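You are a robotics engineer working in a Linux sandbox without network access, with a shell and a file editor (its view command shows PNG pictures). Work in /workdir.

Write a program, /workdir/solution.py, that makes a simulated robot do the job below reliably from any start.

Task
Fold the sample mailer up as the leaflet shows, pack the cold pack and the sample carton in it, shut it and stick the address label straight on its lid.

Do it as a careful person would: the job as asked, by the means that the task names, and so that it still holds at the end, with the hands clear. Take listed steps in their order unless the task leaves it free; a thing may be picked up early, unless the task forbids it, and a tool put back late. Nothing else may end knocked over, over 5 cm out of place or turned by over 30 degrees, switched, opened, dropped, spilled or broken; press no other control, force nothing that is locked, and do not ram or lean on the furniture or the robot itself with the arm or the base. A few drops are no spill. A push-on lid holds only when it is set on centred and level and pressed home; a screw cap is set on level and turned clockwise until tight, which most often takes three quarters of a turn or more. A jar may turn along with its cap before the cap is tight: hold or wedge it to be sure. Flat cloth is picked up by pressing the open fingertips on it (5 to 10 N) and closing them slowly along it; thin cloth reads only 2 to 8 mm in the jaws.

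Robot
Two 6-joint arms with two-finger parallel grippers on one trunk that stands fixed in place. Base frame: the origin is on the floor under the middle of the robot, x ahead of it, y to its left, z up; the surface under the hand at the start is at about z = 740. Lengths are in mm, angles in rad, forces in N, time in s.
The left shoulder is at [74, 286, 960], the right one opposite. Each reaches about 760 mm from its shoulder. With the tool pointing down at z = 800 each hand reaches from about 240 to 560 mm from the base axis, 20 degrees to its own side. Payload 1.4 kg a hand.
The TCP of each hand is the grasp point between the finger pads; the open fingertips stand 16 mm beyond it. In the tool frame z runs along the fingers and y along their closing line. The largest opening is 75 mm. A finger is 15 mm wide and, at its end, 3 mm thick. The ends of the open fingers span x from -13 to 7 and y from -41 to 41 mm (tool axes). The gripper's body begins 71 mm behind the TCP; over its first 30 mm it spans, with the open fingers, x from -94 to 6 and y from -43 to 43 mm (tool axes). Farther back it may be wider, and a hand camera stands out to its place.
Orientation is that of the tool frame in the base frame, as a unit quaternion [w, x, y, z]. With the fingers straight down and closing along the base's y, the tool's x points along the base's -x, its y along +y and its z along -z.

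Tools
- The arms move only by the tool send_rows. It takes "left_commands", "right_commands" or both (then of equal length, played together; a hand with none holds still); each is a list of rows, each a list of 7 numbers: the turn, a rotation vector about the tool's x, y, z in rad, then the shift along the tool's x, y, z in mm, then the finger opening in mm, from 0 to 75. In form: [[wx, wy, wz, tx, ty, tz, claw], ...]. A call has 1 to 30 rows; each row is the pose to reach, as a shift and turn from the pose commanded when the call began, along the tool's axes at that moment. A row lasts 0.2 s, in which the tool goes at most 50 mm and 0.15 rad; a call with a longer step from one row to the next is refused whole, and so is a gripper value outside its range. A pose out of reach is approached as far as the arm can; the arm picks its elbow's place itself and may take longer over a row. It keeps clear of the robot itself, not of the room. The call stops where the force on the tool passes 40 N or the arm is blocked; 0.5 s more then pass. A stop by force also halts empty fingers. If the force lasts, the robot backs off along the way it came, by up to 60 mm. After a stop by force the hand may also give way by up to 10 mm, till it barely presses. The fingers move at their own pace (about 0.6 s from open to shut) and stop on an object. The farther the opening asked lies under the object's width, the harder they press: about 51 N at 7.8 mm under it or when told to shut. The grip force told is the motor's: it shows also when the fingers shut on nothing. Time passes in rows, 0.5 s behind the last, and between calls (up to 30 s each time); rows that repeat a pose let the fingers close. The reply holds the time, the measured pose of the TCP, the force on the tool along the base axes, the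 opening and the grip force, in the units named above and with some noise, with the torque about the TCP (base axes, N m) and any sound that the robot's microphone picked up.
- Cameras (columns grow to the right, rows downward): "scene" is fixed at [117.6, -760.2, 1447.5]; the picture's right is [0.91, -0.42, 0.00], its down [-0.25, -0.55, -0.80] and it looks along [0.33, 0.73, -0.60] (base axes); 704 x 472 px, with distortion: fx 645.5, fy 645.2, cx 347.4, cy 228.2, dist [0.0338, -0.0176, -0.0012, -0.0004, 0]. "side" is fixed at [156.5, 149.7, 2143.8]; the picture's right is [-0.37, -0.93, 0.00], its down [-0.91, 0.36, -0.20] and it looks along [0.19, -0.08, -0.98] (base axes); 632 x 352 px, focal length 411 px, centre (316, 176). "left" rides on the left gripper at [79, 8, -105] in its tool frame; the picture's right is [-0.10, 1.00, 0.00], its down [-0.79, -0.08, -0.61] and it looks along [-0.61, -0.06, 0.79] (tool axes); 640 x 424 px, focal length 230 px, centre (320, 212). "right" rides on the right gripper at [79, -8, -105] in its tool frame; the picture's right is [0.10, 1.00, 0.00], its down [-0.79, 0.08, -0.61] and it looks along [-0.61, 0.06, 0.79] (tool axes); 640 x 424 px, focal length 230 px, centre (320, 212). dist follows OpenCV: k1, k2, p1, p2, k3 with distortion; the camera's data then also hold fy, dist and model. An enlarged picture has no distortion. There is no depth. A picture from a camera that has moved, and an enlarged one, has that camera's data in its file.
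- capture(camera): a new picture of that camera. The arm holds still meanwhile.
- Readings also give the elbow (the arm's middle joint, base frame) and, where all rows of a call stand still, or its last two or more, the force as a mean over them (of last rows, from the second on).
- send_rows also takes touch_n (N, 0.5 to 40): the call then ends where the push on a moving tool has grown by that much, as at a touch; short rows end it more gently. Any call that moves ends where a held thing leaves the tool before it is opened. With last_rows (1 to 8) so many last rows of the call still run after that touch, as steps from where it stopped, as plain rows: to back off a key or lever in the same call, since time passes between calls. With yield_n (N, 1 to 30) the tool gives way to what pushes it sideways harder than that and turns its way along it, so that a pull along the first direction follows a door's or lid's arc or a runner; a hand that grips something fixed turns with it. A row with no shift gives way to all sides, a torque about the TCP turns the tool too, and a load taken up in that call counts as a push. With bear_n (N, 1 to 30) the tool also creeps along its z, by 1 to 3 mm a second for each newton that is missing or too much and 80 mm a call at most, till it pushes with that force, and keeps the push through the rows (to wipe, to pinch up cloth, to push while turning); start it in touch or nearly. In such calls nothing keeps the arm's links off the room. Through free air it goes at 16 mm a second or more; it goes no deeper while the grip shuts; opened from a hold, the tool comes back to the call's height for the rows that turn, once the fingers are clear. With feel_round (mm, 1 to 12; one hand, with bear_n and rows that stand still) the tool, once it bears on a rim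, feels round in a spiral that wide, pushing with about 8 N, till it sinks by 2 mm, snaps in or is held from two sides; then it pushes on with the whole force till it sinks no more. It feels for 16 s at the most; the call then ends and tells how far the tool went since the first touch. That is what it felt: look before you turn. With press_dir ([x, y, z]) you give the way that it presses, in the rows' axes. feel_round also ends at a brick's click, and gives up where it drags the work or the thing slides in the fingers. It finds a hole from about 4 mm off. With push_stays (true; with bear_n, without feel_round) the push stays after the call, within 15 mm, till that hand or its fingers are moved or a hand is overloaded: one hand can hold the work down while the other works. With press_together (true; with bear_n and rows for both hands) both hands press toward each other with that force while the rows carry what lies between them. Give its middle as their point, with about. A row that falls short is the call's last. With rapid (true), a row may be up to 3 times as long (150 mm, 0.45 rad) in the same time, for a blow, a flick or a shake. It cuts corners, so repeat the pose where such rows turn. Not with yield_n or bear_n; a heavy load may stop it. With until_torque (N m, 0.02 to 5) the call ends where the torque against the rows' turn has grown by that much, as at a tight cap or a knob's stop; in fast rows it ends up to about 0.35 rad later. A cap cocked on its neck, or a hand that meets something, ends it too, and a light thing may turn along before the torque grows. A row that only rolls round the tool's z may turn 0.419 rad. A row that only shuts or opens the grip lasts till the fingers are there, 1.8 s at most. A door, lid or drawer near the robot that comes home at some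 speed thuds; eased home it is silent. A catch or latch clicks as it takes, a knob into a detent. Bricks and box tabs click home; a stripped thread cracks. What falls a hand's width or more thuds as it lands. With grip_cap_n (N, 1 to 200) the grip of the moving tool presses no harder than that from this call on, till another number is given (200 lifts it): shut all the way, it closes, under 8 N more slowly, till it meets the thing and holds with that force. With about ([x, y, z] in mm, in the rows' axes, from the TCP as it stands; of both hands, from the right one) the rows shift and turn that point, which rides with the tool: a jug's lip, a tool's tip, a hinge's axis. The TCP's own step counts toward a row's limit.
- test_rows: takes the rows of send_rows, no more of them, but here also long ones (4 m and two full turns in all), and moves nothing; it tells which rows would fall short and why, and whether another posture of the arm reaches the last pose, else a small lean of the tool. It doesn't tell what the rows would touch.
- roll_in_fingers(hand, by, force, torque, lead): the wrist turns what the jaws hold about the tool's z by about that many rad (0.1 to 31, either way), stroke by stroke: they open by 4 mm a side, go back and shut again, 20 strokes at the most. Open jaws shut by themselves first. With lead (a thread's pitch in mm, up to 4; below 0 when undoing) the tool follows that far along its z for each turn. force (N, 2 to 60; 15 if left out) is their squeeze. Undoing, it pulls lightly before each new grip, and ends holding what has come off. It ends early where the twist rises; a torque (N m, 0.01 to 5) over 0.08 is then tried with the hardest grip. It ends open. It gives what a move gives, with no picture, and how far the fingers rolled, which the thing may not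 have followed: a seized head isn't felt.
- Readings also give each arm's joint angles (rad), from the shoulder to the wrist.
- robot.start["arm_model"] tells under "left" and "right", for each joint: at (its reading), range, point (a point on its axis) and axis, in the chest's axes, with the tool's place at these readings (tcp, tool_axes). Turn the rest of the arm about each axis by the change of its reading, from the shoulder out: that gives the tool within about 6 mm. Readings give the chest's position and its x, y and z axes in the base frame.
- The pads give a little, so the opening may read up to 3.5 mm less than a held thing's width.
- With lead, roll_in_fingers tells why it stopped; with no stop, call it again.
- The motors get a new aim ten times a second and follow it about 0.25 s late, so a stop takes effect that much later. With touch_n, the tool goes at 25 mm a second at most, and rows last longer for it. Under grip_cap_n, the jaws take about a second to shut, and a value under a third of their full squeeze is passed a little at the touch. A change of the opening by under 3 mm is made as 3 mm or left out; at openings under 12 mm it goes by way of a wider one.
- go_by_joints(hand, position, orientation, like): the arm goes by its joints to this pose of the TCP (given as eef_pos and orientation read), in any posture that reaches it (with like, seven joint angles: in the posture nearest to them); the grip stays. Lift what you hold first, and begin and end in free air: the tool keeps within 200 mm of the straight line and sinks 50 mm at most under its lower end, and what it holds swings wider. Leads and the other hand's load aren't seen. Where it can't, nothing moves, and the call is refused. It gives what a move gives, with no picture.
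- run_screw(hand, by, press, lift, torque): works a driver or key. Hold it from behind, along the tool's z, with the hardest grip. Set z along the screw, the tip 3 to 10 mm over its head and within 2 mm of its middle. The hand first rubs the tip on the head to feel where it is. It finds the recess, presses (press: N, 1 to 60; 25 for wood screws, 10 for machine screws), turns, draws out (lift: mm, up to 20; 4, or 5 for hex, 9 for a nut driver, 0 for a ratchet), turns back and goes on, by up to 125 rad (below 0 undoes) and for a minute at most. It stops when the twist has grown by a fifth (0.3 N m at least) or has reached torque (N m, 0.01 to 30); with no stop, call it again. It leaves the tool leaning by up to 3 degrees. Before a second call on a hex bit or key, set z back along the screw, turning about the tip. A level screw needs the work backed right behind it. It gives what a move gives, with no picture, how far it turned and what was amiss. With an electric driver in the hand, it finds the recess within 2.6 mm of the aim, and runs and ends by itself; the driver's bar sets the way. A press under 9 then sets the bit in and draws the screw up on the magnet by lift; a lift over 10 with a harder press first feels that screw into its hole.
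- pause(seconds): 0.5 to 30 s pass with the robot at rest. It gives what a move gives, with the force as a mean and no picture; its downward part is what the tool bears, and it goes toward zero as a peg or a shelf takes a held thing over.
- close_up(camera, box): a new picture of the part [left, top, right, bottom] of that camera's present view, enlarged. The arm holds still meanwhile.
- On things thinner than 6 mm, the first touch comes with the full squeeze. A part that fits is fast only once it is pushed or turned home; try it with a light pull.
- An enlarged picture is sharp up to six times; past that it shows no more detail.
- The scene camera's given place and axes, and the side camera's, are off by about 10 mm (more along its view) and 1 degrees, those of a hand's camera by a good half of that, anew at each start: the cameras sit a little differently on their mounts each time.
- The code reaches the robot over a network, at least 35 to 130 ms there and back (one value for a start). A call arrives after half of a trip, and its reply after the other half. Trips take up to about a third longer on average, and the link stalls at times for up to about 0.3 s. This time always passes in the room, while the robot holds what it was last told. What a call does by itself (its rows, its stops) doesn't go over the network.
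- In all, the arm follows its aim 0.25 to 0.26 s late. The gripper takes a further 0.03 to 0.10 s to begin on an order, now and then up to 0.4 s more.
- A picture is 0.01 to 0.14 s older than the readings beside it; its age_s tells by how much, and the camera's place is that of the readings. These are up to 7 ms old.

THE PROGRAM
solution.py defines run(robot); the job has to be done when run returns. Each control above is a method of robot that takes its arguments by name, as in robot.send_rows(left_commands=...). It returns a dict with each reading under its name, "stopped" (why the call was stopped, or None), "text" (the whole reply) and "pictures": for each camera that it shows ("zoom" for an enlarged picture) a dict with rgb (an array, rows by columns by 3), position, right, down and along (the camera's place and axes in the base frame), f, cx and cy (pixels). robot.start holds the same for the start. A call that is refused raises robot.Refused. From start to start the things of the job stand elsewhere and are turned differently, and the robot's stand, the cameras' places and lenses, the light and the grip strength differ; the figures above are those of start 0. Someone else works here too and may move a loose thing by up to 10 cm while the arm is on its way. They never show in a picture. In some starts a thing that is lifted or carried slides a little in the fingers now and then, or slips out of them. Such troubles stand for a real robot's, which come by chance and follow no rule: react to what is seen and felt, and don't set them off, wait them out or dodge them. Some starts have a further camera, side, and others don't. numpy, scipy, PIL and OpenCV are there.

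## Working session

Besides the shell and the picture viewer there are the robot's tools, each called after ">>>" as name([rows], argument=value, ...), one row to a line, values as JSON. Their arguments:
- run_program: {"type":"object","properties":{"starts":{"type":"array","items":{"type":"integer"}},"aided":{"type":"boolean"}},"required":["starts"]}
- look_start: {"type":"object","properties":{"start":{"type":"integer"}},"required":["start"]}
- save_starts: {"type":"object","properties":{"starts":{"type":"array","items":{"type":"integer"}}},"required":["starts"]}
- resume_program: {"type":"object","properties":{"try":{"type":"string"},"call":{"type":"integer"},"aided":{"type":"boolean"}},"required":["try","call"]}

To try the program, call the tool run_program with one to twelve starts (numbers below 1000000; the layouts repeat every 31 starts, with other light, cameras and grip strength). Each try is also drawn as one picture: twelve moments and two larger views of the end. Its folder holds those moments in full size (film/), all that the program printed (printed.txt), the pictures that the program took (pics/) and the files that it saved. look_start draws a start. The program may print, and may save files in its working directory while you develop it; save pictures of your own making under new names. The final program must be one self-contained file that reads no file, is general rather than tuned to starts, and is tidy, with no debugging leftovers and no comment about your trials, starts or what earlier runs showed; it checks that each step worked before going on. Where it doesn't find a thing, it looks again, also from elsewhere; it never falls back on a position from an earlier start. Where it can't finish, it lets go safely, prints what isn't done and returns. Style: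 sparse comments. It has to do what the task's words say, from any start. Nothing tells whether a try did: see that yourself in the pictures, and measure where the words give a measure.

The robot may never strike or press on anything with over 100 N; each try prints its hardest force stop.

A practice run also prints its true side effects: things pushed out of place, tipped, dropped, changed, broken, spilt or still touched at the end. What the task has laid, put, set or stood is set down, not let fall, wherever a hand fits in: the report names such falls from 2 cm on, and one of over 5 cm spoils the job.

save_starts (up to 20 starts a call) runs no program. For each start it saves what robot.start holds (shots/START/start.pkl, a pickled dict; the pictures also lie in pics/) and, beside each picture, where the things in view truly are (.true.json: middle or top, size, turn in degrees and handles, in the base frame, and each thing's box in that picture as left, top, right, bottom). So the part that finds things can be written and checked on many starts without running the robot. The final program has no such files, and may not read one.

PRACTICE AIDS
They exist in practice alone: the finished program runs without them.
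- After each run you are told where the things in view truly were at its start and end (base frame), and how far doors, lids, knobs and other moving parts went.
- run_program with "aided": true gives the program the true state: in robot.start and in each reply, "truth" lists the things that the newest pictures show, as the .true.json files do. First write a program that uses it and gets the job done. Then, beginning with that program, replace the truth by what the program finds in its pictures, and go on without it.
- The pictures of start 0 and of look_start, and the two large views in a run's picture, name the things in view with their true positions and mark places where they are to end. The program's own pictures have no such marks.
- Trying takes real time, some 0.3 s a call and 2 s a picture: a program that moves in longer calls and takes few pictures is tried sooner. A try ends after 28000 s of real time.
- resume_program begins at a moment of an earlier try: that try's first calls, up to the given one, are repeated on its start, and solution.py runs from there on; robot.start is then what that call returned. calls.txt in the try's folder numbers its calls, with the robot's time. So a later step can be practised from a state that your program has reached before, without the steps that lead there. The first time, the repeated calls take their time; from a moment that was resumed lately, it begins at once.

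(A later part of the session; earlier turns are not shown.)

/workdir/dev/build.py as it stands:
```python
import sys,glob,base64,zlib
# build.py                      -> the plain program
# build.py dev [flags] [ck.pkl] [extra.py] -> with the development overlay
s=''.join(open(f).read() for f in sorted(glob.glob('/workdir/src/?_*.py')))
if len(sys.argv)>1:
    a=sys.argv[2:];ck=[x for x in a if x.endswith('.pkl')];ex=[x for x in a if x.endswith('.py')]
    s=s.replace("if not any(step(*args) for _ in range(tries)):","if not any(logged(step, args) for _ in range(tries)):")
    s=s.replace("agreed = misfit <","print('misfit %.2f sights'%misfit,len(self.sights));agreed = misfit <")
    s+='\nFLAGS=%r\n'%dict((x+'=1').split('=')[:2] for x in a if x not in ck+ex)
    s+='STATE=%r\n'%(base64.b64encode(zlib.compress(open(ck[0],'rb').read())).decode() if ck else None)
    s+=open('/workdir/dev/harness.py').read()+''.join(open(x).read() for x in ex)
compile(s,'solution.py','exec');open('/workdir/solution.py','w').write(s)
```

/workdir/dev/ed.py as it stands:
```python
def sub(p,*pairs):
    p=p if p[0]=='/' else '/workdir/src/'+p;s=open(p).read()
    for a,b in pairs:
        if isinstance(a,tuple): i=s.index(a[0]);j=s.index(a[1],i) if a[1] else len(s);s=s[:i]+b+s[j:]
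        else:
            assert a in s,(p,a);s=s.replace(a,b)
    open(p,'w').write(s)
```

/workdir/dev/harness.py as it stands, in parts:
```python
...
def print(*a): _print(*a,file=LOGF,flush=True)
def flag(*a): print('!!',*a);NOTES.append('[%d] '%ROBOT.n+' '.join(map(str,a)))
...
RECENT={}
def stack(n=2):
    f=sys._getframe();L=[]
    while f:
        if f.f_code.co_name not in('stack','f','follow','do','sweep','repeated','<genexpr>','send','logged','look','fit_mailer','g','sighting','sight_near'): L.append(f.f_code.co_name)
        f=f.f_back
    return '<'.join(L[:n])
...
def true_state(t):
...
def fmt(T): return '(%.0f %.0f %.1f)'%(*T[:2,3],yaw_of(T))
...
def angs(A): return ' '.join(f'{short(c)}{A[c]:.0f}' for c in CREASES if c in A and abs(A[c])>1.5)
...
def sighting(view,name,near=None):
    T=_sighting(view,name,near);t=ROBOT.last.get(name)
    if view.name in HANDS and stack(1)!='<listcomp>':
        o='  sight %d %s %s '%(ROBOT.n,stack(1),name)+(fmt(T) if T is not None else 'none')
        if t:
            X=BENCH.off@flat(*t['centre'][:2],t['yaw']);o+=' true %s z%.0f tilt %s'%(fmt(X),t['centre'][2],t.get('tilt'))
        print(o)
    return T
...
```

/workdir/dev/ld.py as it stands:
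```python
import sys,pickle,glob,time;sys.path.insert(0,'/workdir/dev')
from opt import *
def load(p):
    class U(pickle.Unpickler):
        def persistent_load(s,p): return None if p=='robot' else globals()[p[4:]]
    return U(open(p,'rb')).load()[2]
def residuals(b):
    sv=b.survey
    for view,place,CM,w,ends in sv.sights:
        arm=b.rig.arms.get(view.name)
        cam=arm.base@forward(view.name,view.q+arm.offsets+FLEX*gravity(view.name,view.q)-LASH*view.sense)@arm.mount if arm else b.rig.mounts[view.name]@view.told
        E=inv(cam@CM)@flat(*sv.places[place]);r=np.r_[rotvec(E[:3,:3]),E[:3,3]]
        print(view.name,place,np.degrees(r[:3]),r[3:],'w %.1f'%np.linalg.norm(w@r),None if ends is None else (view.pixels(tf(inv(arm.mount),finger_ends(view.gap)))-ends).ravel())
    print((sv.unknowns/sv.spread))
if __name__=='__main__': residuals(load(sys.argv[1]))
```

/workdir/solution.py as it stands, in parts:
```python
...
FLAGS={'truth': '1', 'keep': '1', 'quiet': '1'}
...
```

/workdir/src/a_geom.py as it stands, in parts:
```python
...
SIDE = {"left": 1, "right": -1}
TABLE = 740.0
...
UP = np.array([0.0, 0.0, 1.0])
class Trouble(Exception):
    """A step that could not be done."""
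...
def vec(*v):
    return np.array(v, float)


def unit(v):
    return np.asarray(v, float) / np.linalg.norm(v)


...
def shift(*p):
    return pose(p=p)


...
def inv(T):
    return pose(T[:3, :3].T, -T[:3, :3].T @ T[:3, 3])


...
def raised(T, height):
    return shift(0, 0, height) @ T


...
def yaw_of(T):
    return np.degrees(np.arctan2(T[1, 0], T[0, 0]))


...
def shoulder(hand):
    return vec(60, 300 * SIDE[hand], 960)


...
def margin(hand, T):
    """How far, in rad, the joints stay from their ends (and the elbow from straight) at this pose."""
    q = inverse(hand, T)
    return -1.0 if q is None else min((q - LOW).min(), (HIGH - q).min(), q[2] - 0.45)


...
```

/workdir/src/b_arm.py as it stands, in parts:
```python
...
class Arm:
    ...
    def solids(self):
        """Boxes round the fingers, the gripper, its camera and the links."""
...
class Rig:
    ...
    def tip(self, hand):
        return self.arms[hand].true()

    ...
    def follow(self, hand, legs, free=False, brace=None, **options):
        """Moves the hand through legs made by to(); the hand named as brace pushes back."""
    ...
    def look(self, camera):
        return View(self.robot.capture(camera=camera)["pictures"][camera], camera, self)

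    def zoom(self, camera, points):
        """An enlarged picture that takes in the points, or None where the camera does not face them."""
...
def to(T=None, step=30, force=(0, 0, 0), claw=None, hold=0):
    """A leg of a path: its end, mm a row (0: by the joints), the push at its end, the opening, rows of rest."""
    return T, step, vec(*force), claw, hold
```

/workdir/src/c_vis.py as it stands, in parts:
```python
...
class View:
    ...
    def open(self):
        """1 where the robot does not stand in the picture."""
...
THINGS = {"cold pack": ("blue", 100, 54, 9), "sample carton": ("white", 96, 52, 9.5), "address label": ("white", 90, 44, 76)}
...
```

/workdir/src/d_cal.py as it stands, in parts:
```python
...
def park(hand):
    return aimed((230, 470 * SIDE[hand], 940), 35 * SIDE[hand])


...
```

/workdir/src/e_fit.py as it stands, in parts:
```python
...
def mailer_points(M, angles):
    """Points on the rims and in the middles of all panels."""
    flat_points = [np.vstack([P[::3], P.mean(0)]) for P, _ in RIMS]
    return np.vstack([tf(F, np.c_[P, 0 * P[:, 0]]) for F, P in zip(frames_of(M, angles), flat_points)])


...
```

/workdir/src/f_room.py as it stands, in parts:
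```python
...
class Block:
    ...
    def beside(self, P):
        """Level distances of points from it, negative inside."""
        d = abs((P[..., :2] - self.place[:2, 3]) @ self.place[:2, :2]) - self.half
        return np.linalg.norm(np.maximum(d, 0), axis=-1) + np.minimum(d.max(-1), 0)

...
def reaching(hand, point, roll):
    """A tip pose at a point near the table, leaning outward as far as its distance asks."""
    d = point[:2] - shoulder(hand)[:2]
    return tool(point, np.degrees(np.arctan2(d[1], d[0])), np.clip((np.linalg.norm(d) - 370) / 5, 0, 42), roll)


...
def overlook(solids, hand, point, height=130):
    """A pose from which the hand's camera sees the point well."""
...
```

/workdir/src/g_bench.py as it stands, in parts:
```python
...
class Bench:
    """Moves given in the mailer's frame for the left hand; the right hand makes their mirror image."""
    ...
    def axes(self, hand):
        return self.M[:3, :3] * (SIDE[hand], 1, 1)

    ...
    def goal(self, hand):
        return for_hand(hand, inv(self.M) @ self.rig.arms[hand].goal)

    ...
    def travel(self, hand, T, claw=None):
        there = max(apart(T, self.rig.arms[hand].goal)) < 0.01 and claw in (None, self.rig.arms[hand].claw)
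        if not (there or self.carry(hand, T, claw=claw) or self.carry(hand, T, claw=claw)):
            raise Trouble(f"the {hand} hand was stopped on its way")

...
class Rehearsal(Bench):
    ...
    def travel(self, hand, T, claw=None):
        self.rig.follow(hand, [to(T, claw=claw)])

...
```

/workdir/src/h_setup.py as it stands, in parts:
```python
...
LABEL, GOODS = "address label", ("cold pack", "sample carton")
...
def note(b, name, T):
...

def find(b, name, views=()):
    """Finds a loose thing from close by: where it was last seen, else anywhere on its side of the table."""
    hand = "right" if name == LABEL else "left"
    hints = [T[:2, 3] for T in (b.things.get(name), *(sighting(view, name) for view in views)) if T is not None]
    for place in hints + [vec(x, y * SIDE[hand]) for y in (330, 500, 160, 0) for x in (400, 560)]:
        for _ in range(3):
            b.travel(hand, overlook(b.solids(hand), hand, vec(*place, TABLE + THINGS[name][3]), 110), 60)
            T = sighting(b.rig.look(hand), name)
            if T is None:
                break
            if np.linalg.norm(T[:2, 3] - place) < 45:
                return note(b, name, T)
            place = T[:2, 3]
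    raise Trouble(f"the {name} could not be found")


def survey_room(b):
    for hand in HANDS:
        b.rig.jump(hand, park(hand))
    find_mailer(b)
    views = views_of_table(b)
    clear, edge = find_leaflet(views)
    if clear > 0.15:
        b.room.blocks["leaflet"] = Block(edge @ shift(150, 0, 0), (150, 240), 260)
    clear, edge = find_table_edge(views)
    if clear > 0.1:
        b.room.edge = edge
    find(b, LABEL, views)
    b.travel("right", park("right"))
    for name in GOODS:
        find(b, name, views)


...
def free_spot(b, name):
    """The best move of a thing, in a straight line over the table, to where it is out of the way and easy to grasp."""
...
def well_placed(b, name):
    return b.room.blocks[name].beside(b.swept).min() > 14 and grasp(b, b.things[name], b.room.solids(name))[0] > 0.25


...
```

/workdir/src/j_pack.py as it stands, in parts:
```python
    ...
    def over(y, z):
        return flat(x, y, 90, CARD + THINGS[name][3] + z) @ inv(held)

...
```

```bash
cd /workdir; ls runs/071_start16/pics | grep png | tr '\n' ' '; cat dev/mont.py; sed -n 48,56p runs/071_start16/calls.txt | cut -c1-200
```

```text
000_left.png 000_right.png 000_scene.png 000_side.png 003_zoom.png 004_zoom.png 007_left.png 011_left.png 013_left.png 016_left.png 019_left.png 021_left.png 026_right.png 029_right.png 031_right.png 034_right.png 036_right.png 039_right.png 042_zoom.png 043_zoom.png 044_scene.png 045_side.png 047_left.png 052_right.png 056_right.png 060_left.png 063_left.png 070_left.png 072_left.png 074_left.png 077_left.png 079_left.png 081_left.png 084_left.png 086_left.png 088_left.png import sys,cv2,numpy as np
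# mont.py out cols scale gamma files...
out,cols,sc,g=sys.argv[1],int(sys.argv[2]),float(sys.argv[3]),float(sys.argv[4])
ims=[]
for f in sys.argv[5:]:
    im=cv2.imread(f); im=(255*(im/255.)**g).astype(np.uint8)
    im=cv2.resize(im,None,fx=sc,fy=sc,interpolation=cv2.INTER_AREA if sc<1 else cv2.INTER_CUBIC)
    cv2.putText(im,f.split('/')[-1][:-4],(4,14),0,0.5,(0,255,255),1);ims.append(im)
H=max(i.shape[0] for i in ims);W=max(i.shape[1] for i in ims)
rows=(len(ims)+cols-1)//cols
M=np.zeros((H*rows,W*cols,3),np.uint8)
for k,i in enumerate(ims): M[k//cols*H:k//cols*H+i.shape[0],k%cols*W:k%cols*W+i.shape[1]]=i
cv2.imwrite(out,M)
48 109.8 s capture
49 117.8 s send_rows
50 119.1 s send_rows
51 123.5 s send_rows
52 124.8 s send_rows
53 125.0 s capture
54 127.0 s send_rows
55 127.1 s capture
56 129.3 s send_rows
```

```bash
cd /workdir; P=runs/071_start16/pics; python dev/mont.py tmp/m.png 3 0.6 0.8 $P/060_left.png $P/063_left.png $P/070_left.png $P/072_left.png $P/074_left.png $P/077_left.png
```

```text
(no output)
```

View /workdir/tmp/m.png

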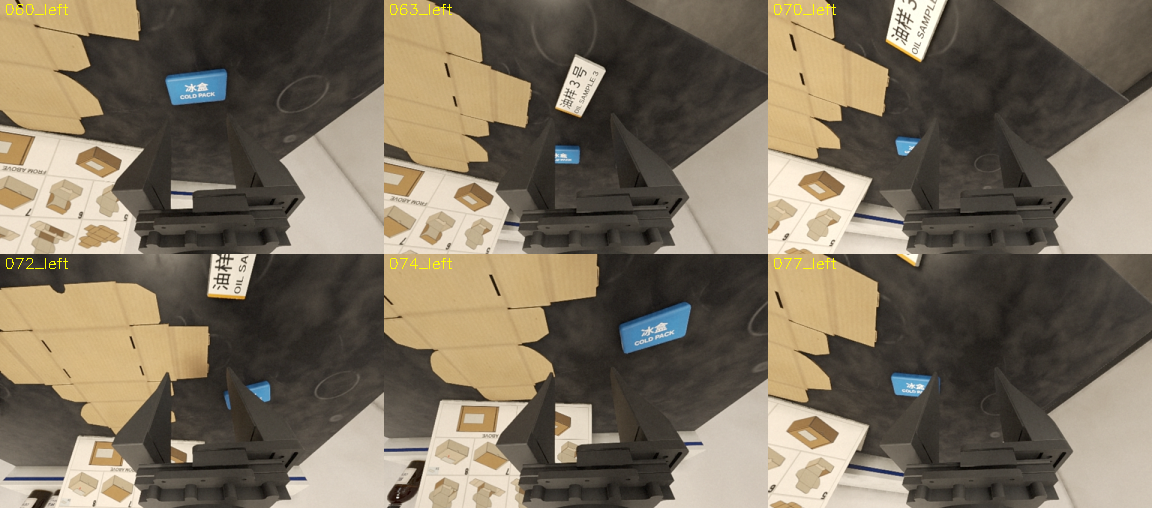

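```bash
cd /workdir; cat dev/opt.py | head -20; cat > tmp/a.py <<'E'
import sys;sys.path.insert(0,'/workdir/dev')
from ld import *
import json
b=load('runs/071_start16/ck_2.pkl')
np.set_printoptions(precision=1,suppress=True)
for n in GOODS: print(n,b.things[n][:3,3],yaw_of(b.things[n]),well_placed(b,n),b.room.blocks[n].beside(b.swept).min())
mv=free_spot(b,'sample carton');print(mv[:3,3])
p=(mv@b.things['sample carton'])[:3,3];print(p)
T=overlook(b.solids('left'),'left',p,110);print(T[:3,3],T[:3,2],margin('left',T))
j=json.load(open('runs/071_start16/pics/070_left.json'));print(j)
E
python tmp/a.py
```

```text
import glob,itertools,numpy as np
exec(''.join(open(f).read() for f in sorted(glob.glob('/workdir/src/?_*.py'))))
np.set_printoptions(precision=1,suppress=True,linewidth=200)
BALL=np.vstack([np.eye(3),-np.eye(3),[(a,b,c) for a in(-1,1) for b in(-1,1) for c in(-1,1)]]);BALL=BALL/np.linalg.norm(BALL,axis=1)[:,None]
PLACES=((380,0),(405,0),(380,80),(405,80))
def cloud(h,q,claw,depth=45):
    H=hull(claw);pts=links(h,q)[1]
    return np.vstack([tf(forward(h,q),H[H[:,2]<-depth])]+[p+38*BALL for p in(pts[3],pts[4],.7*pts[3]+.3*pts[2])])
def poly_dist(Q,poly):
    A=poly;B=np.roll(poly,-1,0);d=B-A;t=np.clip(((Q[:,None]-A)*d).sum(-1)/(d*d).sum(-1),0,1)
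    dist=np.linalg.norm(Q[:,None]-A-t[...,None]*d,axis=-1).min(1)
    cr=((A[:,1]>Q[:,None,1])!=(B[:,1]>Q[:,None,1]))&(Q[:,None,0]<d[:,0]*(Q[:,None,1]-A[:,1])/(d[:,1]+1e-12)+A[:,0])
    return np.where(cr.sum(1)%2,0,dist)
def dense(gap):
    P=[(x,s*(gap/2+t),-d) for d in range(0,88,6) for s in(-1,1) for t in(0,3+.2*d) for x in np.linspace(7,-13-.75*max(0,d-25),2+d//12)]
    P+=[(x,y,z) for x in np.linspace(-94,6,11) for y in np.linspace(-48,48,9) for z in(-87,-102,-117) if z==-87 or abs(y)==48 or x in(-94,6)]
    H=hull(gap);return np.vstack([P,H[H[:,2]<-118],H[-8:]])
def panels(T,angles,gap=0,skip=(),depth=25):
    H=dense(gap);P=tf(T,H[H[:,2]<-depth]);out={}
    for p in PANELS:
cold pack [524.1 453.7 749. ] -71.5650520324707 True 100.7484143130239
sample carton [340.6 433.7 749.5] -3.3177795410156254 False -5.764842602164151
[-0.6 46.3  0. ]
[340.  480.  749.5]
[320.4 470.  859.5] [ 0.  0. -1.] 0.5657715991484246
{'position': [266.0, 413.2, 987.2], 'right': [-0.4775, 0.8787, -0.0043], 'down': [0.6885, 0.3773, 0.6193], 'along': [0.5457, 0.2927, -0.7852], 'f': 230.1, 'cx': 320.0, 'cy': 212.0, 'age_s': 0.122}
```

```bash
cd /workdir; ls runs/071_start16 runs/071_start16/film; cat runs/071_start16/printed.txt | tail -20; P=runs/071_start16/film; python dev/mont.py tmp/m.png 3 0.6 0.8 $(ls $P/*.png | sed -n 7,12p)
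```

```text
runs/071_start16:
calls.txt
ck_1.pkl
ck_2.pkl
film
film.png
log.txt
pics
printed.txt
solution.py

runs/071_start16/film:
00_0s.png
01_15s.png
02_31s.png
03_44s.png
04_60s.png
05_74s.png
06_76s.png
07_92s.png
08_104s.png
09_118s.png
10_132s.png
11_144s.png

ENDED in 2 laying the blank out: Trouble('the sample carton could not be found') calls 69 pics 32 123s
```

View /workdir/tmp/m.png

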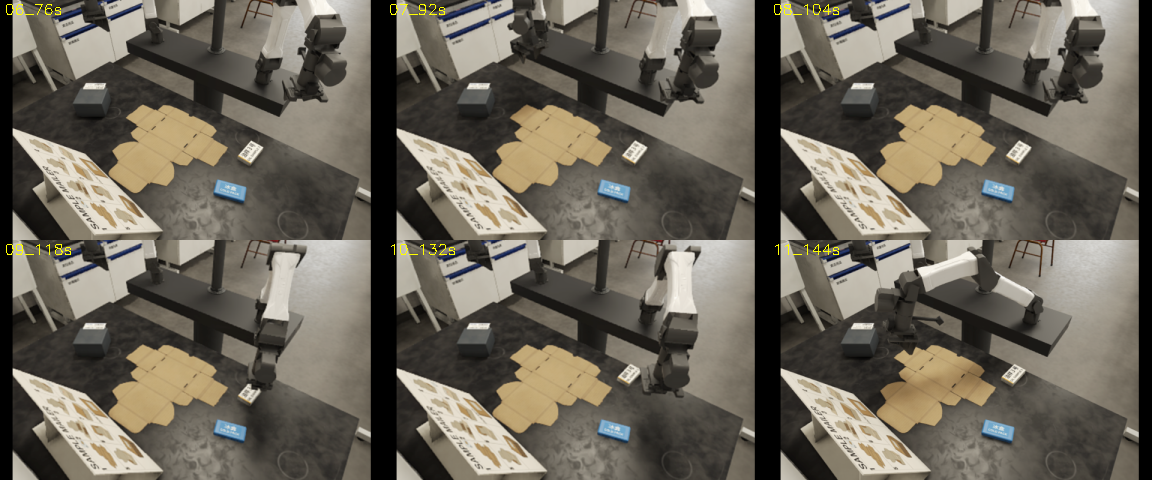

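```bash
cd /workdir; cat > dev/x1.py <<'E'
def experiment(b):
    name='sample carton'
    def where(tag):
        b.rig.look('scene');t=ROBOT.last.get(name);flag(tag,t and t['centre'],t and t['yaw'],'tip',b.rig.tip('left')[:3,3])
    move=shift(-0.6,46.3,0)
    top = b.things[name][:3, 3] + THINGS[name][3] * UP
    poses = [reaching("left", top + s * move[:3, 3], 0) for s in np.linspace(0, 1, 5)]
    where('start')
    b.travel("left", raised(poses[0], 45), 0);where('45')
    b.rig.follow("left", [to(raised(poses[0], 10), 15)], free=True);where('10')
    b.rig.follow("left", [to(poses[0], 4), to(force=-5 * UP, hold=1)]);where('down')
    drag = 2.5 * unit(move[:3, 3])
    b.rig.follow("left", [to(P, 8, drag - 5 * UP) for P in poses[1:]]);where('slid')
E
python dev/build.py dev runs/071_start16/ck_2.pkl dev/x1.py
```

```text
(no output)
```

>>> resume_program(try="071_start16", call=48, aided=true)

```text
start 16: the program ran to its end; ended at 117 s after 9 calls; force stops 0; side effects: none; picture: runs/072_start16/film.png
truly, at the start (base frame, mm): sample mailer middle [441.0, 112.0, 741.0], turned -89.0 degrees; cold pack middle [543.0, 429.0, 749.0], turned 109.0 degrees; sample mailer inside top [445.0, 112.0, 743.0], turned -89.0 degrees; sample carton middle [361.0, 412.0, 749.0], turned 177.0 degrees; address label middle [485.0, -301.0, 816.0], turned -54.0 degrees; sample mailer right front ear middle [355.0, -1.0, 741.0], turned to -0.0 degrees (shut 90.0, open 0.0); sample mailer left front ear middle [349.0, 221.0, 741.0], turned to -0.0 degrees (shut 90.0, open 0.0); sample mailer left inner wall middle [437.0, 301.0, 741.0], turned to 0.0 degrees (shut 90.0, open 0.0); sample mailer left wall top middle [437.0, 267.0, 741.0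], turned to 0.0 degrees (shut 90.0, open 0.0); sample mailer left outer wall middle [438.0, 232.0, 741.0], turned to -0.0 degrees (shut 90.0, open 0.0); sample mailer front wall middle [351.0, 110.0, 741.0], turned to 0.0 degrees (shut 90.0, open 0.0); sample mailer right wall top middle [445.0, -43.0, 741.0], turned to 0.0 degrees (shut 90.0, open 0.0); sample mailer right outer wall middle [444.0, -8.0, 741.0], turned to -0.0 degrees (shut 90.0, open 0.0); sample mailer right inner wall middle [446.0, -77.0, 741.0], turned to 0.0 degrees (shut 90.0, open 0.0); sample mailer left back ear middle [528.0, 225.0, 741.0], turned to 0.0 degrees (shut 90.0, open 0.0); sample mailer right back ear middle [533.0, 3.0, 741.0], turned to 0.0 degrees (shut 90.0, open 0.0)
truly, at the end (base frame, mm): sample mailer middle [441.0, 112.0, 741.0], turned -89.0 degrees; cold pack middle [543.0, 429.0, 749.0], turned 109.0 degrees; sample mailer inside top [445.0, 112.0, 743.0], turned -89.0 degrees; sample carton middle [291.0, 356.0, 749.0], turned 175.0 degrees; address label middle [485.0, -301.0, 816.0], turned -54.0 degrees; sample mailer left inner wall middle [437.0, 301.0, 741.0], turned to 0.0 degrees (shut 90.0, open 0.0); sample mailer left wall top middle [437.0, 267.0, 741.0], turned to 0.0 degrees (shut 90.0, open 0.0); sample mailer left front ear middle [349.0, 221.0, 741.0], turned to -0.0 degrees (shut 90.0, open 0.0); sample mailer left outer wall middle [438.0, 232.0, 741.0], turned to -0.0 degrees (shut 90.0, open 0.0); sample mailer left back ear middle [528.0, 225.0, 741.0], turned to 0.0 degrees (shut 90.0, open 0.0); sample mailer left lid wing middle [619.0, 217.0, 741.0], turned to 0.0 degrees (shut 90.0, open 0.0); sample mailer front wall middle [351.0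, 110.0, 741.0], turned to 0.0 degrees (shut 90.0, open 0.0); sample mailer back wall middle [532.0, 114.0, 741.0], turned to -0.0 degrees (shut 90.0, open 0.0); label feeder middle [534.0, -265.0, 777.0], turned -54.0 degrees; sample mailer lid middle [621.0, 116.0, 741.0], turned to -0.0 degrees (shut 90.0, open 0.0)
truly, parts that move: sample mailer right front ear turns from 90 (shut) to 0 (open) degrees: -0 at the start, -0 to -0 on the way, -0 at the end; sample mailer left front ear turns from 90 (shut) to 0 (open) degrees: -0 at the start, -0 to -0 on the way, -0 at the end; sample mailer left inner wall turns from 90 (shut) to 0 (open) degrees: 0 at the start, 0 to 0 on the way, 0 at the end; sample mailer left wall top turns from 90 (shut) to 0 (open) degrees: 0 at the start, 0 to 0 on the way, 0 at the end; sample mailer left outer wall turns from 90 (shut) to 0 (open) degrees: -0 at the start, -0 to -0 on the way, -0 at the end; sample mailer front wall turns from 90 (shut) to 0 (open) degrees: 0 at the start, 0 to 0 on the way, 0 at the end; sample mailer right wall top turns from 90 (shut) to 0 (open) degrees: 0 at the start, 0 to 0 on the way, 0 at the end; sample mailer right outer wall turns from 90 (shut) to 0 (open) degrees: -0 at the start, -0 to -0 on the way, -0 at the end
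[49] start [361.0, 412.0, 749.0] 177.0 tip [331.4 430.9 860.3]
[51] 45 [361.0, 412.0, 749.0] 177.0 tip [338.2 434.9 802.7]
[53] 10 [313.0, 373.0, 750.0] 176.0 tip [338.5 434.3 770. ]
[55] down [291.0, 356.0, 749.0] 175.0 tip [339.1 434.4 751.5]
[57] slid [291.0, 356.0, 749.0] 175.0 tip [346.9 490.8 752.2]
done calls 57 pics 5 77s
```

```bash
cd /workdir; python - <<'E'
import sys;sys.path.insert(0,'dev')
from ed import sub
sub('h_setup.py',(('def find(b, name, views=()):','def survey_room'),'''def likely_places(b, hand, name, views):
    """Where to look for a thing: where it was last seen, round that, where other pictures show it, then all over."""
    if name in b.things:
        last = b.things[name][:2, 3]
        yield from (last + out * unit(last - shoulder(hand)[:2]) for out in (0, -80, 80))
        b.travel(hand, park(hand))
        views = [b.rig.look(camera) for camera in b.rig.mounts]
    yield from (T[:2, 3] for T in (sighting(view, name) for view in views) if T is not None)
    yield from (vec(x, y * SIDE[hand]) for y in (330, 500, 160, 0) for x in (300, 450, 600))


def find(b, name, views=()):
    """Finds a loose thing and measures its pose from close by."""
    hand = "right" if name == LABEL else "left"
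    for place in likely_places(b, hand, name, views):
        for _ in range(3):
            b.travel(hand, overlook(b.solids(hand), hand, vec(*place, TABLE + THINGS[name][3]), 110), 60)
            T = sighting(b.rig.look(hand), name)
            if T is None:
                break
            if np.linalg.norm(T[:2, 3] - place) < 45:
                return note(b, name, T)
            place = T[:2, 3]
    raise Trouble(f"the {name} could not be found")


'''))
E
python dev/build.py dev truth keep
```

```text
(no output)
```

>>> run_program(starts=[16], aided=true)

```text
start 16: the program ran to its end; ended at 496 s after 238 calls; force stops 0; side effects: parcel front is still touched; picture: runs/073_start16/film.png
truly, at the start (base frame, mm): sample mailer middle [441.0, 112.0, 741.0], turned -89.0 degrees; cold pack middle [543.0, 429.0, 749.0], turned 109.0 degrees; sample mailer inside top [445.0, 112.0, 743.0], turned -89.0 degrees; sample carton middle [361.0, 412.0, 749.0], turned 177.0 degrees; address label middle [485.0, -301.0, 816.0], turned -54.0 degrees; sample mailer right front ear middle [355.0, -1.0, 741.0], turned to -0.0 degrees (shut 90.0, open 0.0); sample mailer left front ear middle [349.0, 221.0, 741.0], turned to -0.0 degrees (shut 90.0, open 0.0); sample mailer left inner wall middle [437.0, 301.0, 741.0], turned to 0.0 degrees (shut 90.0, open 0.0); sample mailer left wall top middle [437.0, 267.0, 741.0], turned to 0.0 degrees (shut 90.0, open 0.0); sample mailer left outer wall middle [438.0, 232.0, 741.0], turned to -0.0 degrees (shut 90.0, open 0.0); sample mailer front wall middle [351.0, 110.0, 741.0], turned to 0.0 degrees (shut 90.0, open 0.0); sample mailer right wall top middle [445.0, -43.0, 741.0],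 turned to 0.0 degrees (shut 90.0, open 0.0); sample mailer right outer wall middle [444.0, -8.0, 741.0], turned to -0.0 degrees (shut 90.0, open 0.0); sample mailer right inner wall middle [446.0, -77.0, 741.0], turned to 0.0 degrees (shut 90.0, open 0.0); sample mailer left back ear middle [528.0, 225.0, 741.0], turned to 0.0 degrees (shut 90.0, open 0.0); sample mailer right back ear middle [533.0, 3.0, 741.0], turned to 0.0 degrees (shut 90.0, open 0.0)
truly, at the end (base frame, mm): sample mailer middle [401.0, 163.0, 741.0], turned -86.0 degrees; cold pack middle [543.0, 429.0, 749.0], turned 109.0 degrees; sample mailer inside top [405.0, 163.0, 743.0], turned -86.0 degrees; sample carton middle [366.0, 459.0, 749.0], turned -177.0 degrees; address label middle [485.0, -301.0, 816.0], turned -54.0 degrees; sample mailer left front ear middle [335.0, 270.0, 772.0], turned to -0.0 degrees (shut 90.0, open 0.0); sample mailer front wall middle [342.0, 159.0, 773.0], turned to 90.5 degrees (shut 90.0, open 0.0); sample mailer left outer wall middle [393.0, 283.0, 742.0], turned to 0.7 degrees (shut 90.0, open 0.0); sample mailer left wall top middle [391.0, 318.0, 742.0], turned to 0.9 degrees (shut 90.0, open 0.0); sample mailer left back ear middle [460.0, 278.0, 771.0], turned to 8.3 degrees (shut 90.0, open 0.0); sample mailer back wall middle [471.0, 168.0, 771.0], turned to 68.8 degrees (shut 90.0, open 0.0); sample mailer left inner wall middle [389.0, 352.0, 743.0], turned to 0.4 degrees (shut 90.0, open 0.0); sample mailer right front ear middle [374.0, 76.0, 771.0], turned to 88.6 degrees (shut 90.0, open 0.0); sample mailer left lid wing middle [496.0, 270.0, 855.0], turned to 1.3 degrees (shut 90.0, open 0.0); sample mailer right back ear middle [452.0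, 81.0, 779.0], turned to 89.6 degrees (shut 90.0, open 0.0); sample mailer right lid wing middle [509.0, 69.0, 855.0], turned to -1.1 degrees (shut 90.0, open 0.0)
truly, parts that move: sample mailer right front ear turns from 90 (shut) to 0 (open) degrees: -0 at the start, -0 to 172 on the way, 88.6 at the end; sample mailer left front ear turns from 90 (shut) to 0 (open) degrees: -0 at the start, -0 to -0 on the way, -0 at the end; sample mailer left inner wall turns from 90 (shut) to 0 (open) degrees: 0 at the start, 0 to 0.4 on the way, 0.4 at the end; sample mailer left wall top turns from 90 (shut) to 0 (open) degrees: 0 at the start, -0.1 to 4.1 on the way, 0.9 at the end; sample mailer left outer wall turns from 90 (shut) to 0 (open) degrees: -0 at the start, -6 to 1.3 on the way, 0.7 at the end; sample mailer front wall turns from 90 (shut) to 0 (open) degrees: 0 at the start, 0 to 90.5 on the way, 90.5 at the end; sample mailer right wall top turns from 90 (shut) to 0 (open) degrees: 0 at the start, -0.1 to 0.3 on the way, 0.3 at the end; sample mailer right outer wall turns from 90 (shut) to 0 (open) degrees: -0 at the start, -0 to 2.1 on the way, 0.5 at the end
[115] failed lift_ear gaps 60.1 0.0 LBE3
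[167] look crease_back 0.54 (0.1 1.0 0.1) BW-14
[173] look raise_walls 0.58 (0.1 0.1 0.3) 
[201] look fold_ear 0.60 (-0.5 -1.4 0.1) BW-7
[222] look right_back 0.52 (0.1 -1.2 -0.2) BW-13
[222] failed right_back gaps 2.3 60.1 FW90 BW69 LBE8 RFE89 RBE90
[230] failed right_back gaps 2.3 60.1 FW90 BW69 LBE8 RFE89 RBE90
[238] failed right_back gaps 2.3 60.5 FW90 BW69 LBE8 RFE89 RBE90
ENDED in 4 folding the ears in: Trouble('the back wall leans out too far') calls 238 pics 96 632s
```

```bash
cd /workdir; cut -c1-190 runs/073_start16/log.txt | head -120
```

```text
===== 0 finding the things
> find_mailer 2
misfit 0.80 sights 16
calibrated True (438 111 -88.9) vs true (0.3 -3.5 -0.3)
  sight 43 find address label (480 -305 -54.5) true (479 -302 -54.3) z816 tilt 0
  sight 46 find cold pack (543 429 -72.1) true (541 428 108.7) z749 tilt 0
  sight 48 find sample carton (358 414 -3.7) true (359 412 176.7) z749 tilt 0
leaflet (758 -244 13.5) edge (230 34 0.0)
CK 1 call 48 pics 23 75s
===== 1 choosing where to work
sites (390 -20 -90.0) (390 160 -90.0) (390 60 -90.0) (360 60 -90.0) (360 120 -80.0)
CK 2 call 48 pics 23 81s
===== 2 laying the blank out
> place_blank 48
> slide 48 sample carton
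  sight 53 find sample carton (362 459 3.2) true (364 459 -177.3) z749 tilt 0
   sample carton by [ 2.1 46.2] now (362 459 -176.8)
> locate_blank_left 53
> push_blank 55
> locate_blank_left 58
   (392 46 -82.4) true [396.0, 46.0, 742.0]
> push_blank 60
> locate_blank_left 63
   (392 43 -83.1) true [396.0, 42.0, 742.0]
> push_blank 65
> locate_blank_left 68
   (396 26 -88.7) true [400.0, 25.0, 742.0]
> push_blank 70
> locate_blank_left 73
   (384 11 -86.1) true [389.0, 10.0, 742.0]
> push_blank 75
> locate_blank_left 78
   (386 -12 -88.0) true [390.0, -13.0, 742.0]
  sight 82 find cold pack (544 425 -71.6) true (541 428 108.7) z749 tilt 0
  sight 84 find sample carton (363 460 2.9) true (364 459 -177.3) z749 tilt 0
misfit 0.87 sights 24
calibrated True (385 -14 -88.1) vs true (0.8 -4.2 -0.4)
CK 3 call 99 pics 40 160s
===== 3 raising the front and back walls
  look 107 raise_walls le ri sc si share 0.68 moved (0.9 -0.5 0.0) err (0.7 -0.8 0.2) |  | off  0.2s
> take_ear 107
> lift_ear 107
  look 115 lift_ear le ri sc si share 0.68 moved (0.7 -0.7 0.1) err (0.7 -0.7 0.1) | LBE3 | off  0.7s
!! failed lift_ear gaps 60.1 0.0 LBE3
> lift_ear 115
  look 123 lift_ear le ri sc si share 0.68 moved (0.8 -0.8 0.1) err (0.8 -0.8 0.1) | LBE9 | off  0.8s
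> crease_front 126
  look 141 crease_front le ri sc si share 0.82 moved (-2.2 -18.5 0.1) err (-0.1 0.3 0.2) | LBE32 | off  0.8s
> lever_back 141
  look 152 lever_back le ri sc si share 0.69 moved (-1.5 -2.3 2.5) err (0.6 0.6 0.1) | FW35 BW16 LBE17 | off  1.3s
> crease_back 152
  look 167 crease_back le ri sc si share 0.54 moved (3.4 5.9 -3.3) err (0.1 1.0 0.1) | FW35 BW69 | off BW-14 1.5s
!! look crease_back 0.54 (0.1 1.0 0.1) BW-14
  look 173 raise_walls le ri sc si share 0.58 moved (-0.2 0.4 0.2) err (0.1 0.1 0.3) | LBE8 | off  1.7s
!! look raise_walls 0.58 (0.1 0.1 0.3) 
> take_front 173
  look 181 raise_walls le ri sc si share 0.72 moved (15.5 5.1 -1.3) err (-0.4 -0.4 0.1) | FW89 BW66 LBE8 | off  1.0s
CK 4 call 181 pics 72 375s
===== 4 folding the ears in
  look 189 move_on le ri sc si share 0.70 moved (7.3 4.7 0.7) err (-0.2 -0.3 -0.1) | FW89 BW66 LBE8 | off  0.3s
> fold_ear_right_back 189
  look 201 fold_ear le ri sc si share 0.60 moved (-0.8 -1.6 -0.1) err (-0.5 -1.4 0.1) | FW90 BW52 LBE8 RBE90 | off BW-7 1.6s
!! look fold_ear 0.60 (-0.5 -1.4 0.1) BW-7
> fold_ear_right_front 201
  look 213 fold_ear le ri sc si share 0.65 moved (-0.5 -0.1 -0.0) err (-0.5 -0.1 -0.0) | FW90 BW52 LBE8 RFE89 RBE90 | off  1.6s
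> right_back 213
  look 222 right_back le ri sc si share 0.52 moved (-1.1 -1.0 -0.1) err (0.1 -1.2 -0.2) | FW90 BW69 LBE8 RFE89 RBE90 | off BW-13 1.0s
!! look right_back 0.52 (0.1 -1.2 -0.2) BW-13
!! failed right_back gaps 2.3 60.1 FW90 BW69 LBE8 RFE89 RBE90
> right_back 222
  look 230 right_back le ri sc si share 0.74 moved (-5.8 2.1 2.1) err (0.0 -0.1 0.1) | FW90 BW69 LBE8 RFE89 RBE90 | off  1.0s
!! failed right_back gaps 2.3 60.1 FW90 BW69 LBE8 RFE89 RBE90
> right_back 230
  look 238 right_back le ri sc si share 0.75 moved (-2.6 0.7 0.6) err (-0.4 -0.4 -0.1) | FW90 BW69 LBE8 RFE89 RBE90 | off  1.0s
!! failed right_back gaps 2.3 60.5 FW90 BW69 LBE8 RFE89 RBE90
Traceback (most recent call last):
  File "solution.py", line 2375, in run
    print('=====',k,name);step(b)
                          ~~~~^^^
  File "solution.py", line 1846, in fold_ears
    right_back(b)
    ~~~~~~~~~~^^^
  File "solution.py", line 1225, in repeated
    raise Trouble(failure)
<run_path>.Trouble: the back wall leans out too far

ENDED in 4 folding the ears in: Trouble('the back wall leans out too far')
```

```bash
cd /workdir; ls -t dev | head -60 | tr '\n' ' '; ls src_old; grep -n "def crease_back" -A32 dev/common.py | head -60; grep -n "def lift_ear" -A22 dev/common.py
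```

```text
x1.py harness.py build.py ld.py harness_old.py t_choose.py ed.py t_sites.py t_foot.py t_map.py dry.py t_tab.py t_things.py t_rect.py e40.py t_lay.py e39.py e38.py common.py e37.py e36.py e35.py t_items.py e33.py e34.py e32.py e31.py e30.py e29.py e28.py e27.py e26.py e25.py e24.py e23.py e22.py e21.py e20.py opt.py e19.py e18.py e17.py e16.py e15.py e14.py e13.py e12.py e9.py t_push.py e11.py e10.py chk.py tri.py beam.py lay.py e8.py e7.py e6.py e5.py e4.py a_geom.py
b_arm.py
c_vis.py
d_cal.py
e_box.py
f_room.py
f_way.py
g_bench.py
7:def lift_ear(b,hand,wall,end=36):
8-    ear='left %s ear'%wall;y=84*(1 if wall=='back' else -1)
9-    P=lambda k,out=0,up=0:raised(tool(spot(ear,{ear:k},-140.4-out,y,0),0,8,90),up)
10-    F=lambda k:6*frame(ear,{ear:k})[:3,0];D=-2.5*UP
11-    b.do(free=True,**{hand:[to(P(0,16,90),0,claw=0),to(P(0,16,15),20),to(P(0,16,-1),5),to(force=D)]})
12-    b.do(brace=other(hand),**{hand:[to(P(0,2,-1),4,D+(2.5,0,0)),to(force=D+(4.5,0,0)),to(force=F(0)+D/2,hold=1),to(force=F(0))]+[to(P(k,2),3,F(k)) for k in np.linspace(9,end,4)]})
13-    wh(b,hand,'walk '+ang(b.rig,*NAMES))
14-    b.do(brace=other(hand),**{hand:[to(P(end,8),8),to(P(end,22),10),to(P(end/2,28),20)]});print('  rest',ang(b.rig,*NAMES))
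15-def lever_back(b):
16-    ear='left back ear';G=lambda k:frame(ear,{ear:32,'back':k})@tool((-99,92,CARD/2),-5,90,90)
17-    Rk=lambda k:frame('back',{'back':k})[:3,:3]
18-    hold(b,'right',tool((-50,-28,CARD),18,52,-60),20)
19-    W=lambda k:(G(k),Rk(k),(0,0,0.8*b.moment('back',k)/34))
20-    b.sweep('left',[[W(15),W(30)],[W(44)]],step=3)
21-    b.bent('back',44);k=b.angles['back']
22-    b.do(brace='right',left=[to(G(k),4),to(claw=24,hold=2),to(backed(G(k),50),10)]);relocate(b,'lever')
23-def sweep_back(b,end=158,first=True):
24-    rig=b.rig;A=lambda k:{'back':k};Rk=lambda k:frame('back',A(k))[:3,:3]
25-    def W(k,t=None):
26-        py=np.interp(k,(55,114),(122,118));e=np.interp(k,(114,158),(25,37))
27-        t=np.interp(k,(45,80,124,140,158),(0,.3,.35,.3,.15)) if t is None else t
28-        f=(b.moment('back',k)+35*np.cos(np.radians(k))+56*max(0,k-135))/(py-59)
29-        return (against('back' if py<122 else 'lid',A(k),-55,py,5,90-e,90),Rk(k),(0,-t*f,f))
```

```bash
cd /workdir; sed -n 29,45p dev/common.py; grep -n "sweep_back" dev/*.py | head; grep -n "def sweep" -A14 src_old/g_bench.py; for r in runs/0[3-6]*; do grep -l "sweep\|BW7" $r/printed.txt 2>/dev/null; done | tail -5
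```

```text
        return (against('back' if py<122 else 'lid',A(k),-55,py,5,90-e,90),Rk(k),(0,-t*f,f))
    back=lambda *ks:[to(T,10,R@F) for T,R,F in[W(k,.2) for k in ks]]
    if first:
        S=lambda px,z:tool((px,122,z),5,63,90)
        b.do(free=True,left=[to(S(-175,30),20,claw=0),to(S(-150,4),10),to(S(-115,4),8)])
        b.do(left=[to(S(-85,4),6,(1,0,.3)),to(S(-60,7),5,(1.5,0,1))]);wh(b,'left',ang(rig,*NAMES))
        e=b.sweep('left',[[W(35)],[W(45),W(55)],[W(68),W(80)],[W(92),W(104)],[W(114),W(124)],[W(129)]]);wh(b,'right')
        b.bent('back',129)
        b.do(brace='right',left=back(115,100,85,72)+[to(W(55)[0],8)]);relocate(b,'first')
        checkpoint('first',rig.robot,(rig,b))
    hold(b,'right',tool((-146,-20,CARD),0,42,90),26)
    e=b.sweep('left',[[W(70),W(85)],[W(100),W(112)],[W(124),W(134)],[W(143),W(150)],[W(end-4)],[W(end)],[W(end)]],(0,0,0));wh(b,'right');clear(b,{'back':end,'front':35});pk(b,'flat')
    b.bent('back',end)
    b.do(brace='right',left=back(146,134,120,106,92)+[to(W(65)[0],10),to(shift(-120,0,0)@W(65)[0],20),to(shift(-140,0,80)@W(65)[0],30,hold=2)])
    b.do(right=b.ease('right')+[to(raised(b.goal('right'),80),20)])
def take_front(b,hand):
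    k=b.angles['front'];P=tool((-52,-59,26),0,36,0);Q=lambda k:hinged(-59,90-k)@P
dev/common.py:23:def sweep_back(b,end=158,first=True):
dev/e26.py:3:    sweep_back(b);b.angles['back']=88;relocate(b,'free');checkpoint('bw',robot,(rig,b))
dev/e27.py:3:    sweep_back(b,first=False);b.angles['back']=88;relocate(b,'free');print(ang(rig,'BW'));checkpoint('bw',robot,(rig,b))
83:    def sweep(self, hand, stages, extra=(0, 0, 0), step=5, braced=True):
84-        """Follows stages of (pose, panel axes, push in those axes), adding what the push falls short."""
85-        for stage in stages:
86-            self.do(brace=other(hand) if braced else None, **{hand: [to(T, step, R @ np.add(push, extra)) for T, R, push in stage]})
87-            _, R, push = stage[-1]
88-            short = R.T @ self.axes(hand).T @ self.rig.arms[hand].shortfall()
89-            trace(self, hand, R, np.add(push, extra))
90-            extra = np.clip(extra + 0.8 * short, (-2, -2, -0.6 * push[2]), (2, 2, 2 + 0.6 * push[2]))
91-        return extra
```

```bash
cd /workdir; grep -l "sweep_back\|CK.*bw\|first" runs/0*/printed.txt | tr '\n' ' '; for r in $(grep -l "first" runs/0*/printed.txt | tail -2); do echo == $r; cut -c1-170 $r | head -40; done
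```

```text
runs/016_start16/printed.txt runs/019_start16/printed.txt runs/020_start16/printed.txt runs/021_start16/printed.txt runs/022_start16/printed.txt runs/023_start16/printed.txt runs/024_start16/printed.txt runs/029_start16/printed.txt runs/031_start16/printed.txt runs/035_start16/printed.txt runs/036_start16/printed.txt runs/037_start16/printed.txt runs/038_start16/printed.txt runs/039_start16/printed.txt runs/040_start16/printed.txt == runs/037_start16/printed.txt
  BW=19 LBE=40 RBE=0 left goal [-60. 122.   7.] is [-69.3 128.8   7.3] F [-4.6  3.6 -1.6] gap 0.0
  at [-55. 124.  18.] lag [11.  0.  7.] F [0.  0.  1.9] BW=22 LBE=43 RBE=0
  at [-55. 112.  41.] lag [10.  5.  9.] F [ 1.8 -0.2  3.2] BW=48 LBE=36 RBE=0
  at [-55.  81.  58.] lag [ 8. 11.  0.] F [ 2.  -0.7  5. ] BW=96 LBE=20 RBE=0
  at [-55.  55.  58.] lag [ 8. 10.  8.] F [ 2.  -0.2  5.9] BW=111 LBE=20 RBE=-0
  at [-55.  35.  52.] lag [ 3.  8. -4.] F [ 2.  -0.3  7.6] BW=135 LBE=-1 RBE=-2
  at [-55.  31.  49.] lag [ 2.  6. -0.] F [ 2.  -0.4  7.4] BW=135 LBE=-1 RBE=-2
   right goal [-51.  -27.    2.7] is [-53.9 -26.9  -1.2] F [-3.2 -6.2 22.6] gap 0.0
reloc first [4.4 7.1] -4.8 FW=35 BW=79 LBE=8
CK first 104 52s
  at [-55.  75.  59.] lag [ 1.  4. -2.] F [ 0.  -0.2  0.6] BW=88 LBE=8 RBE=-1
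  at [-55.  47.  56.] lag [ 0.  3. -5.] F [ 0.2 -0.7  2.7] BW=114 LBE=8 RBE=-1
  at [-55.  27.  47.] lag [ 0.  6. 10.] F [ 0.2 -1.4  4.1] BW=118 LBE=7 RBE=-1
  at [-55.  15.  35.] lag [ 2. 15. 14.] F [-0.1 -2.5 10.1] BW=125 LBE=1 RBE=-1
  at [-55.  12.  31.] lag [ 5. 25.  9.] F [-0.1 -2.4 13. ] BW=125 LBE=1 RBE=-1
  at [-55.  10.  28.] lag [ 7. 28.  9.] F [-0.1 -2.5 14.3] BW=125 LBE=1 RBE=-1
  at [-55.  10.  28.] lag [ 7. 30.  7.] F [-0.  -2.5 14.4] BW=125 LBE=1 RBE=-1
   right goal [-146.   -20.     2.7] is [-151.8  -25.1   -4.4] F [ 0.8 -3.8 24.8] gap 0.0
flat ([393.0, 16.0, 741.0], -93.0, 0) BW=125 RFE=0 LBE=1 RBE=-1 LO=-0 LT=1 RO=-0 RT=0 RI=0 LW=1 RW=-9
reloc free [ -0.1 -13.3] 4.9 FW=35 BW=68 LBE=8
CK bw 123 88s
== runs/038_start16/printed.txt
  BW=19 LBE=41 RBE=0 left goal [-60. 122.   7.] is [-67.9 128.3   7.9] F [-4.7  3.7 -1.5] gap 0.0
  at [-55. 124.  18.] lag [11.  1.  8.] F [0.  0.  1.9] BW=22 LBE=44 RBE=0
  at [-55. 112.  41.] lag [10.  5.  8.] F [ 1.7 -0.1  3.4] BW=48 LBE=37 RBE=0
  at [-55.  81.  58.] lag [ 8. 10.  2.] F [ 2.  -0.5  5. ] BW=93 LBE=20 RBE=0
  at [-55.  55.  58.] lag [10. 11.  7.] F [ 2.  -0.1  6.1] BW=111 LBE=20 RBE=-0
  at [-55.  35.  52.] lag [ 8. 11. -6.] F [ 2.  -0.3  7.7] BW=135 LBE=-1 RBE=-2
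  at [-55.  31.  49.] lag [ 5.  8. -1.] F [ 2.  -0.4  7.2] BW=135 LBE=-1 RBE=-2
   right goal [-51.  -27.    2.7] is [-53.4 -26.8  -0.9] F [-4.4 -5.8 22.1] gap 0.0
reloc first [3.6 6. ] -4.0 FW=35 BW=78 LBE=8
CK first 104 33s
  at [-55.  75.  59.] lag [ 1.  4. -2.] F [ 0.  -0.2  0.7] BW=85 LBE=8 RBE=-1
  at [-55.  47.  56.] lag [ 1.  5. -5.] F [ 0.2 -0.7  2.9] BW=111 LBE=8 RBE=-1
  at [-55.  27.  47.] lag [ 3.  3. -8.] F [ 0.4 -1.2  4.3] BW=135 LBE=-0 RBE=-1
  at [-55.  15.  35.] lag [3. 5. 3.] F [ 0.7 -2.9  8.4] BW=139 LBE=-4 RBE=-5
  at [-55.  12.  31.] lag [3. 6. 4.] F [ 1.2 -2.7 10.4] BW=141 LBE=-9 RBE=-9
  at [-55.  10.  28.] lag [3. 6. 5.] F [ 1.9 -2.5 11.9] BW=143 LBE=-14 RBE=-13
  at [-55.  10.  28.] lag [3. 6. 4.] F [ 2.  -2.5 12.4] BW=145 LBE=-19 RBE=-18
   right goal [-146.   -20.     2.7] is [-148.4  -21.7   -3. ] F [ 0.  -0.8 25.5] gap 0.0
flat ([388.0, 12.0, 741.0], -92.0, 0) BW=145 RFE=0 LBE=-19 RBE=-18 LO=0 LT=1 RO=-0 RT=1 RI=0 LW=1 RW=-1
reloc free [ 5.  -5.6] 1.5 FW=35 LBE=2 RBE=-6
CK bw 128 78s
```

```bash
cd /workdir; cat >> dev/harness.py <<'E'
_do=Bench.do
def do(b,hand,legs,*a,**k):
    r=_do(b,hand,legs,*a,**k)
    if not isinstance(b,Rehearsal) and any(x in FLAGS.get('trace','').split(',') for x in stack(3).split('<')):
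        n=ROBOT.n;v=b.rig.zoom(FLAGS.get('cam','scene'),np.vstack([mailer_points(b.M,b.angles)+d for d in 20*np.vstack([np.eye(3),-np.eye(3)[:2]])]))
        if v: cv2.imwrite(f't{n:03d}.jpg',v.rgb[:,:,::-1],[1,92])
        M,A=true_state(RECENT);arm=b.rig.arms[hand]
        print('   %d %s'%(n,hand[0]),b.goal(hand)[:3,3].round().astype(int),'lag',(b.goal(hand)-b.tip(hand))[:3,3].round().astype(int),'F',b.axes(hand).T@arm.force,'g%.0f'%arm.gap,fmt(inv(b.M)@b.off@M) if M is not None else '',angs(A))
    return r
Bench.do=do
E
sed -i "s/('stack','f','follow','do',/('stack','f','follow','do','hold','approach','let_go','lift_off',/" dev/harness.py
python dev/build.py dev truth stop=4 trace=lift_ear,lever_back,crease_back,take_front runs/073_start16/ck_3.pkl
```

```text
(no output)
```

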